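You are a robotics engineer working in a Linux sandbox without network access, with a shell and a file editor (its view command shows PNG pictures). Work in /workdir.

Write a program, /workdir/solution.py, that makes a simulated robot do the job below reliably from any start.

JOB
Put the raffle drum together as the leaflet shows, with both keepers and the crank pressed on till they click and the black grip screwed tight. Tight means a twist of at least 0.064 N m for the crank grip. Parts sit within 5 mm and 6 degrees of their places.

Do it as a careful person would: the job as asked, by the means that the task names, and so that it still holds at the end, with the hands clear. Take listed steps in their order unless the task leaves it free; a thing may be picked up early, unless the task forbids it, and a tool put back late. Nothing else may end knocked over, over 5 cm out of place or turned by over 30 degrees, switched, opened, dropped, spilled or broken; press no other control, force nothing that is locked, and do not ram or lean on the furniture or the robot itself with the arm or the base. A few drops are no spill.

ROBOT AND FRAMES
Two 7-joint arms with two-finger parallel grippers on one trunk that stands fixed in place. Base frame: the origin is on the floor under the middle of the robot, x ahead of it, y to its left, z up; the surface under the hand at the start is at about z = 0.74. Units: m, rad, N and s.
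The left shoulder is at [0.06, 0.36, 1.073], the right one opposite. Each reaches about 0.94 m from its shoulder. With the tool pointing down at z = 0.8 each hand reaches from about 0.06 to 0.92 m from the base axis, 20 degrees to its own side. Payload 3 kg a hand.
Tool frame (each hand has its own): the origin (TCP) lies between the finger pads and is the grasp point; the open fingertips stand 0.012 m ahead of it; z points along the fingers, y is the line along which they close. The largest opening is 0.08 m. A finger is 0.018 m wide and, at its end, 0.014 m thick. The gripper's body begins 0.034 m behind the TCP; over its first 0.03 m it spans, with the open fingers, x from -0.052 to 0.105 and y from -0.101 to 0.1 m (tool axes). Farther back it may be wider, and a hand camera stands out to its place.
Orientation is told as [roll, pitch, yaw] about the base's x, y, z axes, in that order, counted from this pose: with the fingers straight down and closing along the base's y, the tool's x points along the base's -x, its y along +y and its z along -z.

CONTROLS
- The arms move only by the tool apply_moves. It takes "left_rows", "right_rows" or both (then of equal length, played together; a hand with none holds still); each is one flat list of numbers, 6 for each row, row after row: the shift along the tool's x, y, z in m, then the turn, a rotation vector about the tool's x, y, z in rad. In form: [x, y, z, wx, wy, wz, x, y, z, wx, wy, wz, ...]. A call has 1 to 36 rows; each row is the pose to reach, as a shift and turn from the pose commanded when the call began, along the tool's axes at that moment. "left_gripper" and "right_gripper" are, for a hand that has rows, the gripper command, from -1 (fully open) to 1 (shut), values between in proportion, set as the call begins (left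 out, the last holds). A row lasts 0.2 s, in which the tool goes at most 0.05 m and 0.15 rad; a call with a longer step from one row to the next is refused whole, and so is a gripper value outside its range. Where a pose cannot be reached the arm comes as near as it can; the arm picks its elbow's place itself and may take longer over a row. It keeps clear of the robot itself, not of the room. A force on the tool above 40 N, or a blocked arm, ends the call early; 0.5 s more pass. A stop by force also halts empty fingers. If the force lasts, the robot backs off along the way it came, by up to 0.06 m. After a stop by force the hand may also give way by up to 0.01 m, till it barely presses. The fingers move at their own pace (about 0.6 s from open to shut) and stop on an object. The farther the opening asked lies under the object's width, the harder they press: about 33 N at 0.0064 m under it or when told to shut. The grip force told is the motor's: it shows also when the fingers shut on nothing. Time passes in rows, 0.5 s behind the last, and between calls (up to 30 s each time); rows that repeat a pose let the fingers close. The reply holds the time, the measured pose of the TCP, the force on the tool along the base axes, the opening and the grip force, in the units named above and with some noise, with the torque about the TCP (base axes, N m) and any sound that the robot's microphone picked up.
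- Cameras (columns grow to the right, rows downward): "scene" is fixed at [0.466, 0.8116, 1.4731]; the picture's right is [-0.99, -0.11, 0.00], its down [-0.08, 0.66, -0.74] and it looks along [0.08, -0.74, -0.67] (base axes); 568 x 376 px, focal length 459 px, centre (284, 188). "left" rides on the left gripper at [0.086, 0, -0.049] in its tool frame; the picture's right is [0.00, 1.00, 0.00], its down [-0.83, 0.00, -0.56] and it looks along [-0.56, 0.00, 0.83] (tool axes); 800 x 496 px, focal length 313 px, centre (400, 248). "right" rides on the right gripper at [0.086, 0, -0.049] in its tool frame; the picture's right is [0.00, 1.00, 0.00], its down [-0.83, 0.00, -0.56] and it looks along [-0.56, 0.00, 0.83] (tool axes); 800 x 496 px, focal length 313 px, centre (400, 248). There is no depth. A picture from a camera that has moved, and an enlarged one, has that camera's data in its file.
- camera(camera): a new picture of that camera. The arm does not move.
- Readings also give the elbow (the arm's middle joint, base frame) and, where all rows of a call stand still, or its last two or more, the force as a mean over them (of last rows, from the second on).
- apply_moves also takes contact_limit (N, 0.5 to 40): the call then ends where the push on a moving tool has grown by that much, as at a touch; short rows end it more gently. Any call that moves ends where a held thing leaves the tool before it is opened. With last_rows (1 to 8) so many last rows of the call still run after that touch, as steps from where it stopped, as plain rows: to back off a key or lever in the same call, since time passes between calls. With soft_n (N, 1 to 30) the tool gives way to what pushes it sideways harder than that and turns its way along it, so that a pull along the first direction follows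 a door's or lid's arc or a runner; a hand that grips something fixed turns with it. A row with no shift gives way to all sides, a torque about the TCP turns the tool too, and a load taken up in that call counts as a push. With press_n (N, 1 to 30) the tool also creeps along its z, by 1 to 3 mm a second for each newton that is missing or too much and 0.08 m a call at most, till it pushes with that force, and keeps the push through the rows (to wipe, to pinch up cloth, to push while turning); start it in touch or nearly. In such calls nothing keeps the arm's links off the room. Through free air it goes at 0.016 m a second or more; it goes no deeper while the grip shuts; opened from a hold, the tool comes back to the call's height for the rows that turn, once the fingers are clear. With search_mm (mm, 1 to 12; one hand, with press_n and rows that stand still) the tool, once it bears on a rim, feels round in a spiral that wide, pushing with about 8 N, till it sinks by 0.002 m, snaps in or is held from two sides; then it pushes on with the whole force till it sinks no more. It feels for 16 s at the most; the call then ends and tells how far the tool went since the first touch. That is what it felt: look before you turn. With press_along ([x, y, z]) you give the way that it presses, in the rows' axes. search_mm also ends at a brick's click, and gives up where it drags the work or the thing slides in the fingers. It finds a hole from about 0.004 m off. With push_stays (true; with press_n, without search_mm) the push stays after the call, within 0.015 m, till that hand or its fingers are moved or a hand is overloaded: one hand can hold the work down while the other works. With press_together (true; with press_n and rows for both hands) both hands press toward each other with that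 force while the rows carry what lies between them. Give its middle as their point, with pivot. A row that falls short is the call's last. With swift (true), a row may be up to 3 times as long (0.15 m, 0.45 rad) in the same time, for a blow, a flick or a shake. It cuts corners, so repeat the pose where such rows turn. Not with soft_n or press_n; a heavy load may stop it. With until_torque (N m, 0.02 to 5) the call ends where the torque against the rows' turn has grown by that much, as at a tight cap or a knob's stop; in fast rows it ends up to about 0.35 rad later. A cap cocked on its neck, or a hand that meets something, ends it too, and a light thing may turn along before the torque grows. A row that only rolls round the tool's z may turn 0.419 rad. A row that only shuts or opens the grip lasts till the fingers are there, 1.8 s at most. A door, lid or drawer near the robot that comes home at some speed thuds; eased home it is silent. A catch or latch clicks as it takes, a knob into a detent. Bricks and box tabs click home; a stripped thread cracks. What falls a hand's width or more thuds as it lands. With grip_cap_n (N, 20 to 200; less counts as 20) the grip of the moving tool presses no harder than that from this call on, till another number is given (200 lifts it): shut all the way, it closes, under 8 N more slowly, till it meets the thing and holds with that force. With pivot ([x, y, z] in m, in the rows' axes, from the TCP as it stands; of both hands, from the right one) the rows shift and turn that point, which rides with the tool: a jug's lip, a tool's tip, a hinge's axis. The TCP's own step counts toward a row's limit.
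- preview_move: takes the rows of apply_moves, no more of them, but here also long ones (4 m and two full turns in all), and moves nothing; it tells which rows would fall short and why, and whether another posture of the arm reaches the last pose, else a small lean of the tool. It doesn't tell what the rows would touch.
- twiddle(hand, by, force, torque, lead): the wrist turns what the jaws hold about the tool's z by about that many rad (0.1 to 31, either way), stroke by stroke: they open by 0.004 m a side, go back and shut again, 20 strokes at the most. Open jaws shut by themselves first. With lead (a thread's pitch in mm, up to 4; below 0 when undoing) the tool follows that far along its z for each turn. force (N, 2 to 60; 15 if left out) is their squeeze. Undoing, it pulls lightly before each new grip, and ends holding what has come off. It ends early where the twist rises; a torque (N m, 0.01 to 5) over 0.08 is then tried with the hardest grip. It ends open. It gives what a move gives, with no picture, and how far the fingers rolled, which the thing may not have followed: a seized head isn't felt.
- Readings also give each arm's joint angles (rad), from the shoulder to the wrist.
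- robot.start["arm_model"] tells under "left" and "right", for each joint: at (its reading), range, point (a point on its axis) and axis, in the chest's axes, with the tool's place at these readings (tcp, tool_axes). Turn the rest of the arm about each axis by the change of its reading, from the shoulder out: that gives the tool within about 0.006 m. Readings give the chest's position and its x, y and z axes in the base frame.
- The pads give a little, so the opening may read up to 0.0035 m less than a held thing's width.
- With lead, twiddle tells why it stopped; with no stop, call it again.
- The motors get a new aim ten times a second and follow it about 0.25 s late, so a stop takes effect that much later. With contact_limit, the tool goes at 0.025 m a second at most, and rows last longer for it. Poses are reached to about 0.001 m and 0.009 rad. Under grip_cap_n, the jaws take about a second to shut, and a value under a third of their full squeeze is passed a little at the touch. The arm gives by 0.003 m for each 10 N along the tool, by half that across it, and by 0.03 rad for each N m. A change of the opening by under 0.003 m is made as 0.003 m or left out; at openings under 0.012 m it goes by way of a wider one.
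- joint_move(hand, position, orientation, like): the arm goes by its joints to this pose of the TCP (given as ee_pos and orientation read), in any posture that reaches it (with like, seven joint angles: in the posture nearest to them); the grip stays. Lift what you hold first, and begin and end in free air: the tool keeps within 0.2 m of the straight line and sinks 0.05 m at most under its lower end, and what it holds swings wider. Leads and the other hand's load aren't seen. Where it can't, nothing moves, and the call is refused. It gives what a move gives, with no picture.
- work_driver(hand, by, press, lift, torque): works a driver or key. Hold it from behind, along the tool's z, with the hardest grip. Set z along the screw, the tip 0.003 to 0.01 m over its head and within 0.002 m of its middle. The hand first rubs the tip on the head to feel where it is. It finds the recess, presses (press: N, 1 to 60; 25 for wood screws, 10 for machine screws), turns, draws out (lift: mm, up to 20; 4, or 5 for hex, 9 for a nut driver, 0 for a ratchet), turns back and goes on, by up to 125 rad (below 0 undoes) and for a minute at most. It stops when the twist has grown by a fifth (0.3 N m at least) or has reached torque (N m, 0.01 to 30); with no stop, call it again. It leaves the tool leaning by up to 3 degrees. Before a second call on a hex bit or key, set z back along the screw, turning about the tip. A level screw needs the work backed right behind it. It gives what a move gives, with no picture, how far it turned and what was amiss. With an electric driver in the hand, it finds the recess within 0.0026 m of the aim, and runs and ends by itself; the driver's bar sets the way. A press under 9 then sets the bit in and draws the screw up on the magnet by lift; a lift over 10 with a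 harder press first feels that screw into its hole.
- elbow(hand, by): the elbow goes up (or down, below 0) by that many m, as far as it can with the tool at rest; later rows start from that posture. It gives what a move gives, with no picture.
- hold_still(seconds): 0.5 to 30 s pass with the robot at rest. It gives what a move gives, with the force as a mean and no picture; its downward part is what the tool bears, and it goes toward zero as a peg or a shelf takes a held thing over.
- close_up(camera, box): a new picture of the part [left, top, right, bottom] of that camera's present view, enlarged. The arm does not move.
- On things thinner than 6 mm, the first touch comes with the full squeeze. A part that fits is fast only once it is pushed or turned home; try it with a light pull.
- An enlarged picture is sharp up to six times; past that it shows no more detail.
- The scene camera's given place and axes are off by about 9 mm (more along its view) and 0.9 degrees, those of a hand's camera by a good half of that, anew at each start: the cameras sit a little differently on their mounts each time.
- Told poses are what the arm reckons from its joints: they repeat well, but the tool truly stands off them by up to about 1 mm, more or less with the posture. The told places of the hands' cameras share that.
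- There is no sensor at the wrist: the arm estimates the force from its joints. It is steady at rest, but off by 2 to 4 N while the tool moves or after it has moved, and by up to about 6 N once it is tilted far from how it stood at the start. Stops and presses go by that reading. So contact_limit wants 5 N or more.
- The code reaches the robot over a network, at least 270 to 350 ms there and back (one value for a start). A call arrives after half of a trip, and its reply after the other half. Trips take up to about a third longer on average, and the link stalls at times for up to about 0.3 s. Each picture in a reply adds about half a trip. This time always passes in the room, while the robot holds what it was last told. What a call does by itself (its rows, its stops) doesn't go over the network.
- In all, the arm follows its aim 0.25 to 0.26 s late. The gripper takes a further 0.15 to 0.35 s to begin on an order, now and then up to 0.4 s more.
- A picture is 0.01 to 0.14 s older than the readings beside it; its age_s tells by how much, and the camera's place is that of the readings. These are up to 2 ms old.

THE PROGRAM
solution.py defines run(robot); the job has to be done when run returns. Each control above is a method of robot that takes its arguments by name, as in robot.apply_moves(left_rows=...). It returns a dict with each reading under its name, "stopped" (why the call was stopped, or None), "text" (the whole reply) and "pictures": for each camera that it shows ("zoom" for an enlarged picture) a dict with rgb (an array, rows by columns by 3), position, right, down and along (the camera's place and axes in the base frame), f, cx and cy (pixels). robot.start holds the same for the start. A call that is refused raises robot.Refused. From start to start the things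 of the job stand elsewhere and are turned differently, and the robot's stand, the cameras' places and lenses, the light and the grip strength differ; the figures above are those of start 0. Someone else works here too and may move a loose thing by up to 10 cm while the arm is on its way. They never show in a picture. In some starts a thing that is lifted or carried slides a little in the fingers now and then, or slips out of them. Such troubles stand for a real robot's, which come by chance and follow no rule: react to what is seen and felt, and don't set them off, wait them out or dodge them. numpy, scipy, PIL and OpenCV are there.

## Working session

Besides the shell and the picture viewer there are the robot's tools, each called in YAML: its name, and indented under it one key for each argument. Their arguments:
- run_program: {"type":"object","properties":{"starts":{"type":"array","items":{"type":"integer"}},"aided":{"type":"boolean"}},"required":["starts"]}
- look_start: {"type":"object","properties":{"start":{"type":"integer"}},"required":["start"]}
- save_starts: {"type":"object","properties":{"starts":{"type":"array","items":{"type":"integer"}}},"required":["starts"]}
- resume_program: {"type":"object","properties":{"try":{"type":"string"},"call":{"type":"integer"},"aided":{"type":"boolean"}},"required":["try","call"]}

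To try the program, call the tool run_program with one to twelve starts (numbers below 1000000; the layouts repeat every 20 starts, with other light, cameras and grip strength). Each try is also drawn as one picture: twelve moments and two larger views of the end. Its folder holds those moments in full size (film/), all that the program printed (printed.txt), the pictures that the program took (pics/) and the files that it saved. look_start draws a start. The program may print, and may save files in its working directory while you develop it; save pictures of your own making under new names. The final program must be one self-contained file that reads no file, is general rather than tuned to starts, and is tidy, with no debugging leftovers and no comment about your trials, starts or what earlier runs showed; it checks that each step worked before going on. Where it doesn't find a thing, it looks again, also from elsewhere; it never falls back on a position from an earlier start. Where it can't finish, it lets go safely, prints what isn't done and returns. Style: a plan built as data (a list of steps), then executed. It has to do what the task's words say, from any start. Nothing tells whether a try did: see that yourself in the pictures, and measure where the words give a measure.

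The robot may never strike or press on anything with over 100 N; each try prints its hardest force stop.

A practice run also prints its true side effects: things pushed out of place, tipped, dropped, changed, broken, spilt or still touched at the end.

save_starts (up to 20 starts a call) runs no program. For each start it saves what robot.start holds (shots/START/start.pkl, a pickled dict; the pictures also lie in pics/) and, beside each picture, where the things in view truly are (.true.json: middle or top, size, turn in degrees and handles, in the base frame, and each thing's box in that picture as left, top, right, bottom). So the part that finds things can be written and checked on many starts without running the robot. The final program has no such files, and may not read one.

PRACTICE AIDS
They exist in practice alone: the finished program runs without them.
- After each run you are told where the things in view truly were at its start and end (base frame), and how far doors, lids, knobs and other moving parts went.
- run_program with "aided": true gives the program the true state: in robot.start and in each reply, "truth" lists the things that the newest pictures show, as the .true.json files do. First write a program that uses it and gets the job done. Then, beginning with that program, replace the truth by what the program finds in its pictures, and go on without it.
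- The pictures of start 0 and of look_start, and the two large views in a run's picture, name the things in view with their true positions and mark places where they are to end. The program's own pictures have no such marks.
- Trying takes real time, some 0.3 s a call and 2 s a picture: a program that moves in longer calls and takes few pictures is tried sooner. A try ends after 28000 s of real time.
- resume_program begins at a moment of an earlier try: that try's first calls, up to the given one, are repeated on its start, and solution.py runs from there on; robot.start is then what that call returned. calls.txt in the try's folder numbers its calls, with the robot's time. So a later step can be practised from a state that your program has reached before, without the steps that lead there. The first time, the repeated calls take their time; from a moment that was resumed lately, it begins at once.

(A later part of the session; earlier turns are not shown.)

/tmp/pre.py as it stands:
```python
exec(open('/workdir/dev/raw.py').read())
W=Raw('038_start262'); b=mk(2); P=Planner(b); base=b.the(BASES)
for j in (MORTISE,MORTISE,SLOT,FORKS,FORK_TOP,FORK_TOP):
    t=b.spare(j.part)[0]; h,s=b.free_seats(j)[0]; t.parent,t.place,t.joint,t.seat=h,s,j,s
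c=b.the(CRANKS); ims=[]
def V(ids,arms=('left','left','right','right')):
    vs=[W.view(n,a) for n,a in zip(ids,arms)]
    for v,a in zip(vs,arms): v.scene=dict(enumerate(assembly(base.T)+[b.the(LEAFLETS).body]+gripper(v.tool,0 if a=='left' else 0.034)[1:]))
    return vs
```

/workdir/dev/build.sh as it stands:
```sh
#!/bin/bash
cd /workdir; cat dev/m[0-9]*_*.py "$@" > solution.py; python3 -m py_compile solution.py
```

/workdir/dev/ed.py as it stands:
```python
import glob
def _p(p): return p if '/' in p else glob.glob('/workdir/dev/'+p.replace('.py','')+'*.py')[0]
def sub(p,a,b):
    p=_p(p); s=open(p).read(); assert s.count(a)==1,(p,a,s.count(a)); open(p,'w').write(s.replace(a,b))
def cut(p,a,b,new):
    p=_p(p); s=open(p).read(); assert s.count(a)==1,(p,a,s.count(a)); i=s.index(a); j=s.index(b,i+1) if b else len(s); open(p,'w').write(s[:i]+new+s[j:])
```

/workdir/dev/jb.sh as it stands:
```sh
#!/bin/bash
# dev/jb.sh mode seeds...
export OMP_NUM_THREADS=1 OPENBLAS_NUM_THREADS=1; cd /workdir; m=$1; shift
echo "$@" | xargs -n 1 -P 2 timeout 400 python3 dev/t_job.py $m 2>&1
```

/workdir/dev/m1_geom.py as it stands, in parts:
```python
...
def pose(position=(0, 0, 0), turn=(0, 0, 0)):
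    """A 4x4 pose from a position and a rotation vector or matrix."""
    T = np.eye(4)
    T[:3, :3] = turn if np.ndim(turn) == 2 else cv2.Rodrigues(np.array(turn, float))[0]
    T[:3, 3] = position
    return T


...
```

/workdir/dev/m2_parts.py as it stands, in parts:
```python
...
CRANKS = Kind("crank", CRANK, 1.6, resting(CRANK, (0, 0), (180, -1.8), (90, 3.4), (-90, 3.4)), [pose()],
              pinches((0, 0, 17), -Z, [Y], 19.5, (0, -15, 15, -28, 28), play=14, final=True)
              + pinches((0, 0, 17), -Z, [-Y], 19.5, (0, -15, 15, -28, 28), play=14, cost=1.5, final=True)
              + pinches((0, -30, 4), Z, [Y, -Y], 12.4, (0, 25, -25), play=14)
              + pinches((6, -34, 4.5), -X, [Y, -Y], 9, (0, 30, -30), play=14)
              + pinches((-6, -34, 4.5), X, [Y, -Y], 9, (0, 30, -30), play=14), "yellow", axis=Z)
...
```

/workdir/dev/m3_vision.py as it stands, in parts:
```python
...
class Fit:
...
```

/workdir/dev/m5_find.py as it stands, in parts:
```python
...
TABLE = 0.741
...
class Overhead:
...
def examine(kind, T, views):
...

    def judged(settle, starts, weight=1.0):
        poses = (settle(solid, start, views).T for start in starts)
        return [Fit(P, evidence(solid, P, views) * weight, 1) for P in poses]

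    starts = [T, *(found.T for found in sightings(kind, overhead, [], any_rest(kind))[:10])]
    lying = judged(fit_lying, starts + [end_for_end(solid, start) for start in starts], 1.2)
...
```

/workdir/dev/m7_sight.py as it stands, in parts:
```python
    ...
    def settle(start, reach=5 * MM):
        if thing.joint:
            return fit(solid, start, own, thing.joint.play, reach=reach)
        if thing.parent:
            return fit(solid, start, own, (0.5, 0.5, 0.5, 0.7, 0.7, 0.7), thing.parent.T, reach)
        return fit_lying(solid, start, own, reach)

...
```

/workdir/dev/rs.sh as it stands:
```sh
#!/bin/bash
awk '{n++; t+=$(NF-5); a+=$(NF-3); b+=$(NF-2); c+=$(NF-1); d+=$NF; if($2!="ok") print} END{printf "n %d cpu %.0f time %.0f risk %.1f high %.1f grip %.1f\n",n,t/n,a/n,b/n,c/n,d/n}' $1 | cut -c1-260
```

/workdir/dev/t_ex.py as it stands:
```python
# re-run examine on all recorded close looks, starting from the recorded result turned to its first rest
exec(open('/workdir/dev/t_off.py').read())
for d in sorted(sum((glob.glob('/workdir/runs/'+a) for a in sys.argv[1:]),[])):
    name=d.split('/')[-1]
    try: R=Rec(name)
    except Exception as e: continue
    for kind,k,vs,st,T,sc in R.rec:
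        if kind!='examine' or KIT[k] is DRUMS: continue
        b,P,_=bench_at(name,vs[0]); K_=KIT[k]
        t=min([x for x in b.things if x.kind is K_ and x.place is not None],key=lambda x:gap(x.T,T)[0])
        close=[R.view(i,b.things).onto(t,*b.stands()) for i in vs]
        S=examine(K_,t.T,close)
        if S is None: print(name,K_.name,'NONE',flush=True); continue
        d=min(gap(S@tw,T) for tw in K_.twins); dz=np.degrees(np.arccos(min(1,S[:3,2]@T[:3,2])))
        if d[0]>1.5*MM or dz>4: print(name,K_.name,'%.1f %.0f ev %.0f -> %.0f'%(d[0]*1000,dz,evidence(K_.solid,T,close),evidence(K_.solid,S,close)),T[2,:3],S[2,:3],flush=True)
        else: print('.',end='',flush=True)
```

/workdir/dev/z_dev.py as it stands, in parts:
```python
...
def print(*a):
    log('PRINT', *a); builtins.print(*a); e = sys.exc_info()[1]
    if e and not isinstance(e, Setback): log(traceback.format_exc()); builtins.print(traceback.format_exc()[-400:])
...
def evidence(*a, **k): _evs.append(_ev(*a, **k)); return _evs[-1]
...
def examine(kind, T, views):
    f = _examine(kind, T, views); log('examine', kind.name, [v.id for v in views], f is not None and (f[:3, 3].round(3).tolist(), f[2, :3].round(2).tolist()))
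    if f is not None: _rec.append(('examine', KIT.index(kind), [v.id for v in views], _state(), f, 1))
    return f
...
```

```bash
cd /workdir && cat dev/m8_job.py
```

```text
# ---------------------------------------------------------------- doing the job

KIT = [LEAFLETS, BASES, DRUMS, POSTS, POSTS, SIGNS, RESTS, CRANKS, GRIPS, KEEPERS, KEEPERS]
# Rounds of lookouts for the left hand (x, y, z, pitch and yaw in degrees); the right hand mirrors them.
LOOKOUTS = [[(0.36, 0.22, 1.15, 0, 0), (0.6, 0.22, 1.14, 25, 0)],
            [(0.45, 0.05, 1.1, 25, 0), (0.74, 0.28, 1.14, 10, -80)],
            [(0.39, 0.15, 1.02, -22, 0), (0.45, 0.42, 1.04, -15, -50)]]
HANGING, RAISED = 0.0, np.pi
TOUCH = 7
FIRM_PUSH = 34
TIGHT = 0.15


def outline(thing):
    return apply(thing.T, thing.kind.solid.corners)


def off_seat(part, host, seat):
    """Where the part is, seen from its seat on the host."""
    return (inv(host.T @ seat) @ part.T)[:3, 3]


def assembly(base):
    """The big parts as they will stand on a base with that pose."""
    return [(joint.part.solid, base @ seat) for joint in (MORTISE, SLOT, FORKS) for seat in joint.seats]


class Job:
    """The skills. Each raises a Setback where a check fails, and does nothing where its work is done already."""

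    def __init__(self, robot):
        readings = dict(robot.start)
        self.bench = Bench([Arm(robot, name, readings) for name in ("left", "right")], KIT)
        self.planner = Planner(self.bench)
        self.hatch_is_known = self.grip_is_tight = False

    # ---- getting about

    def let_go(self, arm):
        """Backs out the way the hand came in, keeping hold only of a part that it carries."""
        if arm.grasp and not arm.load:
            grasp, arm.grasp = arm.grasp, None
            arm.jaws(grasp.opening)
        if arm.way_out is not None:
            (entry, way), arm.way_out = arm.way_out, None
            arm.follow([pose(way * max((entry - arm.aim[:3, 3]) @ way, 0)) @ arm.aim], 12 * MM)

    def travel(self, arm, q):
        self.let_go(arm)
        if np.abs(q - arm.q).max() > 0.02:
            for posture in needed(self.planner.way(arm, q), f"move the {arm.name} arm"):
                arm.swing(posture)

    def park(self, *arms):
        """Takes the arms (by default both) out of the way; one that the other hems in goes last."""
        goals = []
        for arm in arms or self.bench.arms:
            self.let_go(arm)
            q = self.planner.waiting(arm)
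            if np.abs(q - arm.q).max() > 0.2:
                goals.append((arm, q))
        if len(goals) > 1 and not self.planner.way(*goals[0]):
            goals.reverse()
        for arm, q in goals:
            self.travel(arm, q)

    # ---- looking

    def look_round(self, lookouts, points=None, whole=True):
        """Views from the lookouts: of all that is in sight, and enlarged ones of the points."""
        views, enlarged = [], []
        self.park()
        for arm in self.bench.arms:
            for x, y, z, pitch, yaw in lookouts * (arm.load is None):
                T = pose((x, y * arm.side, z), Z * yaw * DEG * arm.side) @ spin(Y, pitch * DEG) @ DOWN
                self.travel(arm, arm.kin.easiest(T))
                if arm.width < 0.075:
                    arm.jaws(0.08)
                if arm.fix is not None or arm.calibrate():
                    views += [look(self.bench, arm)] if whole else []
                    enlarged += [] if points is None else [look(self.bench, arm, points, zoom=6)]
            self.park(arm)
        return views, enlarged

    def look_closer(self, part, guesses, lookouts):
        """The part's pose as enlarged views show it at one of the guesses; None if it is at none of them."""
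        for guess in guesses:
            around = [apply(guess, part.kind.solid.corners) + 0.025 * way for way in (X, Y, Z, -X, -Y, -Z)]
            _, views = self.look_round(lookouts, np.vstack(around), whole=False)
            T = examine(part.kind, guess, [view.onto(part, *self.bench.stands()) for view in views])
            if T is not None:
                return T

    def survey(self):
        """Finds all things afresh, from more lookouts where it has to. Returns enlarged views of the base."""
        bench, base, views, site_views = self.bench, self.bench.the(BASES), [], []
        found = False
        for lookouts in LOOKOUTS:
            more = self.look_round(lookouts, None if base.place is None else apply(base.T, SITE))
            views, site_views = views + more[0], site_views + more[1]
            found = all(arm.fix is not None for arm in bench.arms) and find_fixtures(bench, views)
            complete = found
            for part, guesses in take_stock(bench, views, site_views) if found else []:
                T = self.look_closer(part, guesses, lookouts)
                complete &= T is not None
                if T is not None or not part.joint:
                    part.lay(T)
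            if complete:
                break
        if not found:
            raise Setback("can't find the base and the leaflet")
        if not bench.top:
            stage(bench, views)
            bench.top = TableTop(views, [thing.body for thing in bench.placed() if thing.kind is not LEAFLETS])
        self.hatch_is_known = bool(bench.mounted(DRUMS))
        return site_views

    def look_rolling(self, arm, thing):
        """Views of a thing from three sides, taken while the hand rolls by the first turn of a thread."""
        views = [look(self.bench, arm, outline(thing))]
        for _ in range(2):
            arm.roll(FIRST_TURN / 2)
            views.append(look(self.bench, arm, outline(thing)))
        return views

    def must_see(self, thing, views):
        if not locate(thing, views):
            if thing in self.bench.lying():
                thing.lay(None)
            if thing.parent in self.bench.arms:
                self.set_down(thing.parent)
            raise Setback(f"the {thing.kind.name} isn't where it was")

    def watch(self, arm, *points):
        """A view of the arm's load and the points, by which the load's place in the fingers is corrected."""
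        part = arm.load
        for subject in (np.vstack([outline(part), *points]), None):
            view = look(self.bench, arm, subject)
            found = sight_load(part, view)
            if found.score > SEEN_IN_HAND:
                break
        else:
            self.set_down(arm)
        part.place = inv(view.tool) @ found.T
        view.scene[part] = part.body
        if np.any(np.greater(gap(arm.grasp.G, inv(part.place)), (4 * MM, 5 * DEG))):
            arm.grasp = replace(arm.grasp, G=inv(part.place))
            raise Slide(f"the {part.kind.name} keeps sliding in the fingers")
        return view

    # ---- handling parts

    def close_in(self, thing, move):
        """Brings the open fingers to their place on a thing, by sight. Returns the tool's pose for that."""
        bench, arm, grasp = self.bench, move.arm, move.grasp
        self.let_go(arm)
        arm.jaws(grasp.opening)
        self.travel(arm, move.back)
        twin, views = inv(thing.T) @ move.T, []
        for near in (False, True):
            view = look(bench, arm, outline(thing))
            if in_sight(thing, view):
                views.append(view)
                for count in range(len(views)):
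                    self.must_see(thing, views[-count - 1:])
            tool = thing.T @ twin @ grasp.G
            if not near:
                arm.follow([tool @ BACK])
                arm.way_out = arm.aim[:3, 3], -tool[:3, 2]
            if arm.follow([tool @ pose(-d * MM * Z) for d in ([0] if near else [6, 4, 3, 2, 1, 0])], 5 * MM, TOUCH + 2):
                if gap(arm.T, tool)[0] > 4.5 * MM:
                    raise Setback(f"the fingers met something on the way to the {thing.kind.name}")
                arm.follow([arm.aim @ pose(-1 * MM * Z)])
        arm.grasp = grasp
        return tool

    def take(self, thing, move):
        """Grips a thing; returns its place in the fingers."""
        arm, tool = move.arm, self.close_in(thing, move)
        arm.jaws(0)
        if abs(arm.width - move.grasp.width) > 3.5 * MM:
            raise Setback(f"the fingers didn't close squarely on the {thing.kind.name}")
        return pose((inv(arm.T) @ tool)[:3, 3] * (1, 0, 1)) @ inv(move.grasp.G)

    def bear_on(self, thing, move, give):
        """Lowers the fingertips onto a thing, and on till the arm gives by so much."""
        arm = move.arm
        self.close_in(thing, move)
        if not arm.follow([pose(-0.022 * Z) @ arm.aim], 1.5 * MM, TOUCH - 1):
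            raise Setback(f"the fingertips don't feel the {thing.kind.name}")
        arm.follow([pose(-give * Z) @ arm.aim], 2 * MM)

    def pick(self, part, move):
        arm = move.arm
        self.park(self.bench.other(arm))
        part.place = self.take(part, move)
        part.parent, arm.load, arm.way_out = arm, part, (arm.aim[:3, 3] + move.lift, unit(move.lift))
        self.let_go(arm)

    def hand_over(self, part, move):
        giver, taker = move.detail.arm, move.arm
        self.park(taker)
        self.travel(giver, move.detail.at)
        self.watch(giver)
        giver.follow([move.detail.T @ inv(part.place)])
        part.T = move.T
        part.place = self.take(part, move)
        part.parent, taker.load, giver.load, taker.way_out = taker, part, None, None
        giver.way_out = (giver.aim @ BACK)[:3, 3], -giver.aim[:3, 2]
        self.park(giver)

    def put(self, part, move):
        arm = move.arm
        self.park(self.bench.other(arm))
        self.travel(arm, move.lifted)
        self.watch(arm)
        tool = move.T @ inv(part.place)
        arm.follow([pose(part.kind.lift * Z) @ tool])
        arm.way_out = arm.aim[:3, 3], Z
        if arm.follow([pose(5 * MM * Z) @ tool], 5 * MM, TOUCH):
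            raise Setback(f"something lies where the {part.kind.name} was to be put")
        arm.follow([pose(-0.5 * MM * Z) @ tool], 1 * MM, TOUCH)
        part.lay(move.T)
        self.release(arm)

    def set_down(self, arm):
        """Lowers a part that is held amiss till it touches the table, and lets go of it."""
        part, move = arm.load, needed(self.planner.landing(arm), f"put the {arm.load.kind.name} down")
        self.park(self.bench.other(arm))
        self.travel(arm, move.lifted)
        arm.follow([pose((TABLE + 13 * MM - arm.aim[2, 3]) * Z) @ arm.aim], 3 * MM, TOUCH)
        part.lay(None)
        self.release(arm)
        raise Setback(f"the {part.kind.name} was held amiss and has been put down")

    def release(self, arm):
        arm.load, arm.way_out = None, ((arm.aim @ BACK)[:3, 3], -arm.aim[:3, 2])
        self.let_go(arm)

    def seat(self, part, move):
        """Lines a part up with its seat by sight, feels for the seat, slides the part on and fastens it."""
        bench, arm, (joint, host, seat) = self.bench, move.arm, move.detail
        twin, depth, clicks = inv(host.T @ seat) @ move.T, joint.depth * MM, arm.clicks
        self.park(bench.other(arm))
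        self.travel(arm, move.lifted)
        if joint.steadied:
            self.steady(bench.other(arm), joint)

        def tool_at(height, offset=(0, 0)):
            return host.T @ seat @ pose((*offset, height)) @ twin @ inv(part.place)

        def line_up():
            views = []
            for height in (depth + 8 * MM, depth + 3 * MM):
                views.append(self.watch(arm, apply(host.T @ seat, part.kind.solid.corners)))
                if joint.fastening == "thread" and len(views) == 1:
                    views = self.look_rolling(arm, host)
                    arm.roll(-FIRST_TURN)
                self.must_see(host, views)
                if joint.guide:
                    aim_at_guide(joint, host, seat, views)
                arm.way_out = arm.way_out or (arm.aim[:3, 3], move.T[:3, 2])
                arm.follow([tool_at(off_seat(part, host, seat)[2])])
                if arm.follow([tool_at(height)], 5 * MM, TOUCH):
                    raise Setback(f"the {part.kind.name} met something on the way to its place")

        def goes_in(offsets):
            lag = pose(turn=(inv(arm.T) @ arm.aim)[:3, :3])
            for offset in offsets:
                arm.follow([tool_at(depth + 3 * MM, offset) @ lag])
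                arm.follow([tool_at(-3 * MM, offset) @ lag], 1.5 * MM, TOUCH - 1)
                if off_seat(part, host, seat)[2] < joint.short * MM or arm.clicks > clicks:
                    return joint.fastening != "thread" or self.start_thread(arm, host, seat)
                arm.follow([tool_at(depth + 3 * MM, offset) @ lag])
            return False

        round_about = iter(feeling(joint, (twin @ inv(part.place) @ MOUNT)[:3, 3]))
        for _ in range(7):
            line_up()
            if goes_in(itertools.chain([(0, 0)], itertools.islice(round_about, 4))):
                break
            self.let_go(arm)
        else:
            raise Setback(f"the {part.kind.name} doesn't go in")
        if joint.fastening == "click":
            self.press_home(arm, -move.T[:3, 2], clicks)
        part.parent, part.place, part.joint, part.seat = host, seat, joint, seat
        self.release(arm)
        self.must_see(part, [look(bench, arm, outline(part))])

    def press_home(self, arm, way, clicks_before):
        for _ in range(20):
            if arm.clicks == clicks_before and arm.resistance(way) < FIRM_PUSH:
                arm.follow([pose(1.5 * MM * way) @ arm.aim])
        arm.follow([pose(way * ((arm.T - arm.aim)[:3, 3] @ way)) @ arm.aim], 3 * MM)
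        if arm.clicks == clicks_before:
            raise Setback("no click was heard")

    def start_thread(self, arm, host, seat):
        """Gives the held part its first turn; takes that back if the part then proves not to be on the thread."""
        self.grip_is_tight = False
        arm.follow([arm.aim @ pose(2 * MM * Z)])
        host_seen = locate(host, self.look_rolling(arm, host))
        *aside, height = off_seat(arm.load, host, seat)
        started = host_seen and height < STUD.short * MM and np.hypot(*aside) < 6 * MM
        if not started:
            arm.roll(-FIRST_TURN)
        return started

    def bring(self, part, joint=None, zone=(), slides=6):
        """Takes a part to a seat of the joint, or else to a free spot outside the zone."""
        for move in needed(self.planner.route(part, joint, zone), f"move the {part.kind.name}"):
            try:
                getattr(self, move.action)(part, move)
            except Slide:
                if not slides:
                    raise
                return self.bring(part, joint, zone, slides - 1)
            except Setback:
                self.bench.mishaps[move.arm, move.grasp] += 1
                raise

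    def steady(self, arm, joint):
        if arm.grasp in (POST_HOLDS if joint is SQUARE else DRUM_HOLDS):
            return
        worker, obstacles = self.bench.other(arm), self.planner.obstacles()
        move = needed(self.planner.hold(arm, joint, obstacles.with_arm(worker, worker.q, worker.width))
                      or self.planner.hold(arm, joint, obstacles), "steady the drum")
        if joint is SQUARE:
            self.take(move.detail, move)
            return
        self.bear_on(move.detail, move, 6 * MM)
        self.must_see(move.detail, [look(self.bench, arm, outline(move.detail))])

    # ---- making room

    def put_aside(self, parts, zone=()):
        for part in parts:
            if self.planner.route(part, keep_out=zone):
                self.bring(part, zone=zone)

    def empty_hands(self, but=None):
        """Puts down all that is held but parts of one kind; tells whether there was anything."""
        arms = [arm for arm in self.bench.arms if arm.load and arm.load.kind is not but]
        for arm in arms:
            self.put_aside([arm.load])
            if arm.load:
                self.set_down(arm)
        return bool(arms)

    def fish_out(self, kind):
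        """Picks up or slides clear a part that its usual grasps can't get at; tells whether it did so."""
        bench, planner = self.bench, Planner(self.bench, extra=3 * MM)
        for part in [] if self.planner.at_hand(kind) else bench.spare(kind):
            if move := cheapest(planner.fishing(part, planner.obstacles(part))):
                self.pick(part, move)
                return True
            if bench.mishaps[part] < 5 and (move := planner.sliding(part, planner.obstacles(part))):
                bench.mishaps[part] += 1
                self.park(bench.other(move.arm))
                self.bear_on(part, move, 3 * MM)
                move.arm.follow([pose(move.lift) @ move.arm.aim], 4 * MM, 15)
                self.let_go(move.arm)
                part.lay(None)
                self.survey()
                return True
        return False

    def clear_site(self):
        if not self.bench.mounted():
            zone = assembly(self.bench.the(BASES).T)
            self.put_aside([part for part in self.planner.in_the_way(zone) if part.kind is not POSTS], zone)

    def make_room(self, joint):
        """Leads the base by a post to where both hands can get at the joint."""
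        bench, planner = self.bench, self.planner
        movable = [part for part in bench.lying() if part.kind is not SIGNS]
        while True:
            path = needed(planner.base_path(joint, movable), f"get at the place of the {joint.part.name}")
            zone = [(BASE, T) for T in path[1:]] + assembly(path[-1])
            in_the_way = [part for part in planner.in_the_way(zone) if part in movable]
            stuck = [part for part in in_the_way if not planner.route(part, keep_out=zone)]
            if not stuck:
                break
            movable = [part for part in movable if part not in stuck]
        self.put_aside(in_the_way, zone)
        move = needed(planner.drag(path), "move the base")
        arm, base, (post, path) = move.arm, bench.the(BASES), move.detail
        self.park(bench.other(arm))
        self.take(post, move)
        hold = inv(base.T) @ pose(0.5 * MM * Z) @ arm.aim
        try:
            if arm.follow([T @ hold for T in path], 5 * MM, 20):
                raise Setback("the base met something")
        finally:
            moved = arm.T @ inv(hold)
            base.T = pose((*moved[:2, 3], base.T[2, 3]), Z * heading(moved[:, 0]))
            self.release(arm)
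        self.survey()

    # ---- the steps of the plan

    def mount(self, joint):
        bench = self.bench
        while bench.free_seats(joint):
            self.empty_hands(but=joint.part)
            for _ in range(6):
                if not bench.spare(joint.part):
                    raise Setback(f"can't find the {joint.part.name}")
                if self.planner.ready(joint):
                    break
                if not (self.empty_hands() or self.fish_out(joint.part)):
                    self.make_room(joint)
            if joint is STUD:
                self.turn_crank(RAISED, 12 * DEG)
            self.bring(needed(self.planner.part_for(joint), f"bring the {joint.part.name} to its place"), joint)

    def find_hatch(self):
        if not self.hatch_is_known:
            self.survey()

    def crank_short_of(self, goal):
        """The angle by which the crank has yet to turn."""
        up = (inv(self.bench.the(BASES).T) @ self.bench.the(CRANKS).T)[:3, 1]
        return wrap(goal - np.arctan2(-up[1], up[2]))

    def turn_crank(self, goal, tolerance=3 * DEG):
        bench, planner = self.bench, self.planner
        drum, crank = bench.the(DRUMS), bench.the(CRANKS)
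        angle_to_go = partial(self.crank_short_of, goal)
        if abs(angle_to_go()) < tolerance:
            return
        self.empty_hands()
        fixed = planner.obstacles(crank, *bench.mounted(GRIPS), *bench.lying())
        moves = list(filter(None, (planner.turning(arm, crank.T, angle_to_go(), fixed) for arm in bench.arms)))
        move = min(needed(moves, "turn the crank"), key=lambda move: (move.arm.grasp in STEADYING, move.cost))
        sweep = [body for T in rolling(crank.T @ move.grasp.G, -move.detail)
                 for back in (pose(), BACK) for body in gripper(T @ back, move.grasp.opening)]
        self.put_aside([part for part in bench.lying() if Obstacles().with_bodies(sweep).gap_to([part.body]) < 0.01],
                       sweep)
        if move.arm.grasp in STEADYING:
            self.park()
        self.take(crank, move)
        self.park(bench.other(move.arm))
        angle = move.detail + wrap(angle_to_go() - move.detail)
        centring = pose(-drum.place[0, 3] * drum.T[:3, 0])
        move.arm.follow(rolling(centring @ move.arm.aim, -angle))
        drum.T = centring @ drum.T @ spin(X, angle)

    def tighten(self):
        if self.grip_is_tight:
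            return
        bench, planner = self.bench, self.planner
        self.turn_crank(RAISED, 30 * DEG)
        grip = bench.the(GRIPS)
        move = needed(cheapest(planner.seating(arm, GRIPS.grasps[0], STUD, grip.T, planner.obstacles(grip))
                               for arm in bench.arms), "get at the grip")
        arm = move.arm
        self.travel(arm, move.back)
        self.steady(bench.other(arm), STUD)
        self.take(grip, move)

        def comes_tight(by):
            reply = arm.call(arm.robot.twiddle, hand=arm.name, by=by, force=20, torque=TIGHT, lead=1)
            arm.aim = arm.T
            return "twist" in (reply["stopped"] or "")

        for _ in range(3):
            self.grip_is_tight = comes_tight(25) and comes_tight(2)
            if self.grip_is_tight:
                return
            arm.jaws(0)
            arm.follow([arm.aim @ pose(3 * MM * Z)], 1 * MM, TOUCH)
        raise Setback("the grip doesn't come tight")

    def inspect(self):
        """Looks the whole drum over, with the hands clear of it."""
        views = self.survey()
        for part in (thing for thing in self.bench.things if thing.kind in JOINT_OF):
            if not (part.joint and locate(part, views)):
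                raise Setback(f"the {part.kind.name} isn't in its place")
            off = twist(inv(part.seat) @ part.place)
            if np.linalg.norm(off[:3]) > 5 * MM or np.linalg.norm(off[3:]) > 6 * DEG:
                raise Setback(f"the {part.kind.name} sits askew")


def needed(plan, purpose):
    if not plan:
        raise Setback(f"found no way to {purpose}")
    return plan


def feeling(joint, eye):
    """The offsets from its seat at which a part is tried. Sight is least sure along the line to the eye."""
    grid = np.array(list(itertools.product(range(-5, 6), repeat=2))) * joint.catch * 1.5 * MM
    return grid[np.argsort(np.linalg.norm(grid @ turns(2, heading(eye))[:2, :2] * (1, 1.5), axis=1))[1:29]]
```

```bash
cd /workdir && export OMP_NUM_THREADS=1 OPENBLAS_NUM_THREADS=1 && python - <<'E'
exec(open('dev/ed.py').read())
sub('m5','''    def judged(settle, starts, weight=1.0):
        poses = (settle(solid, start, views).T for start in starts)
        return [Fit(P, evidence(solid, P, views) * weight, 1) for P in poses]
''','''    def judged(settle, starts, weight=1.0):
        poses = (settle(solid, start, views).T for start in starts)
        return [Fit(P, evidence(solid, P, views) * weight * (1.12 if P[2, :3] @ kind.rests[0][2, :3] > 0.9 else 1), 1)
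                for P in poses]
''')
E
dev/build.sh dev/z_dev.py; (python dev/t_ex.py '033_start227' > /tmp/o1 2>&1 &  cat > /tmp/t262.py <<'E'
exec(open('/tmp/pre.py').read())
T=examine(CRANKS, pose((0.847,0.201,TABLE))@CRANKS.rests[0], V((423,427,431,434)))
print(np.round(T,3))
E
python /tmp/t262.py > /tmp/o2 2>&1; wait); cat /tmp/o1 /tmp/o2
```

```text
.[[-0.013  0.224 -0.975  0.862]
 [-0.058  0.973  0.224  0.225]
 [ 0.998  0.059  0.     0.751]
 [ 0.     0.     0.     1.   ]]
```

```bash
cd /workdir && export OMP_NUM_THREADS=1 OPENBLAS_NUM_THREADS=1 && python - <<'E'
exec(open('dev/ed.py').read())
sub('m5','''    def judged(settle, starts, weight=1.0):
        poses = (settle(solid, start, views).T for start in starts)
        return [Fit(P, evidence(solid, P, views) * weight * (1.12 if P[2, :3] @ kind.rests[0][2, :3] > 0.9 else 1), 1)
                for P in poses]
''','''    def odds(P):
        return 1.12 if P[2, :3] @ kind.rests[0][2, :3] > 0.9 else 1.0

    def judged(settle, starts, weight=1.0):
        poses = (settle(solid, start, views).T for start in starts)
        return [Fit(P, evidence(solid, P, views) * odds(P) * weight, 1) for P in poses]
''')
E
dev/build.sh dev/z_dev.py; time (timeout 560 dev/jb.sh plain 0 1 4 5 15 9 > /tmp/j1; dev/rs.sh /tmp/j1)
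```

```text
15 rough P| P| S| D| K| K| make put:c C| G| !no move the right arm! 48s R 106.3 30.1 7.2 5.0
n 6 cpu 33 time 86 risk 23.6 high 4.8 grip 4.1
real	1m45.367s
user	3m18.513s
sys	0m1.075s
```

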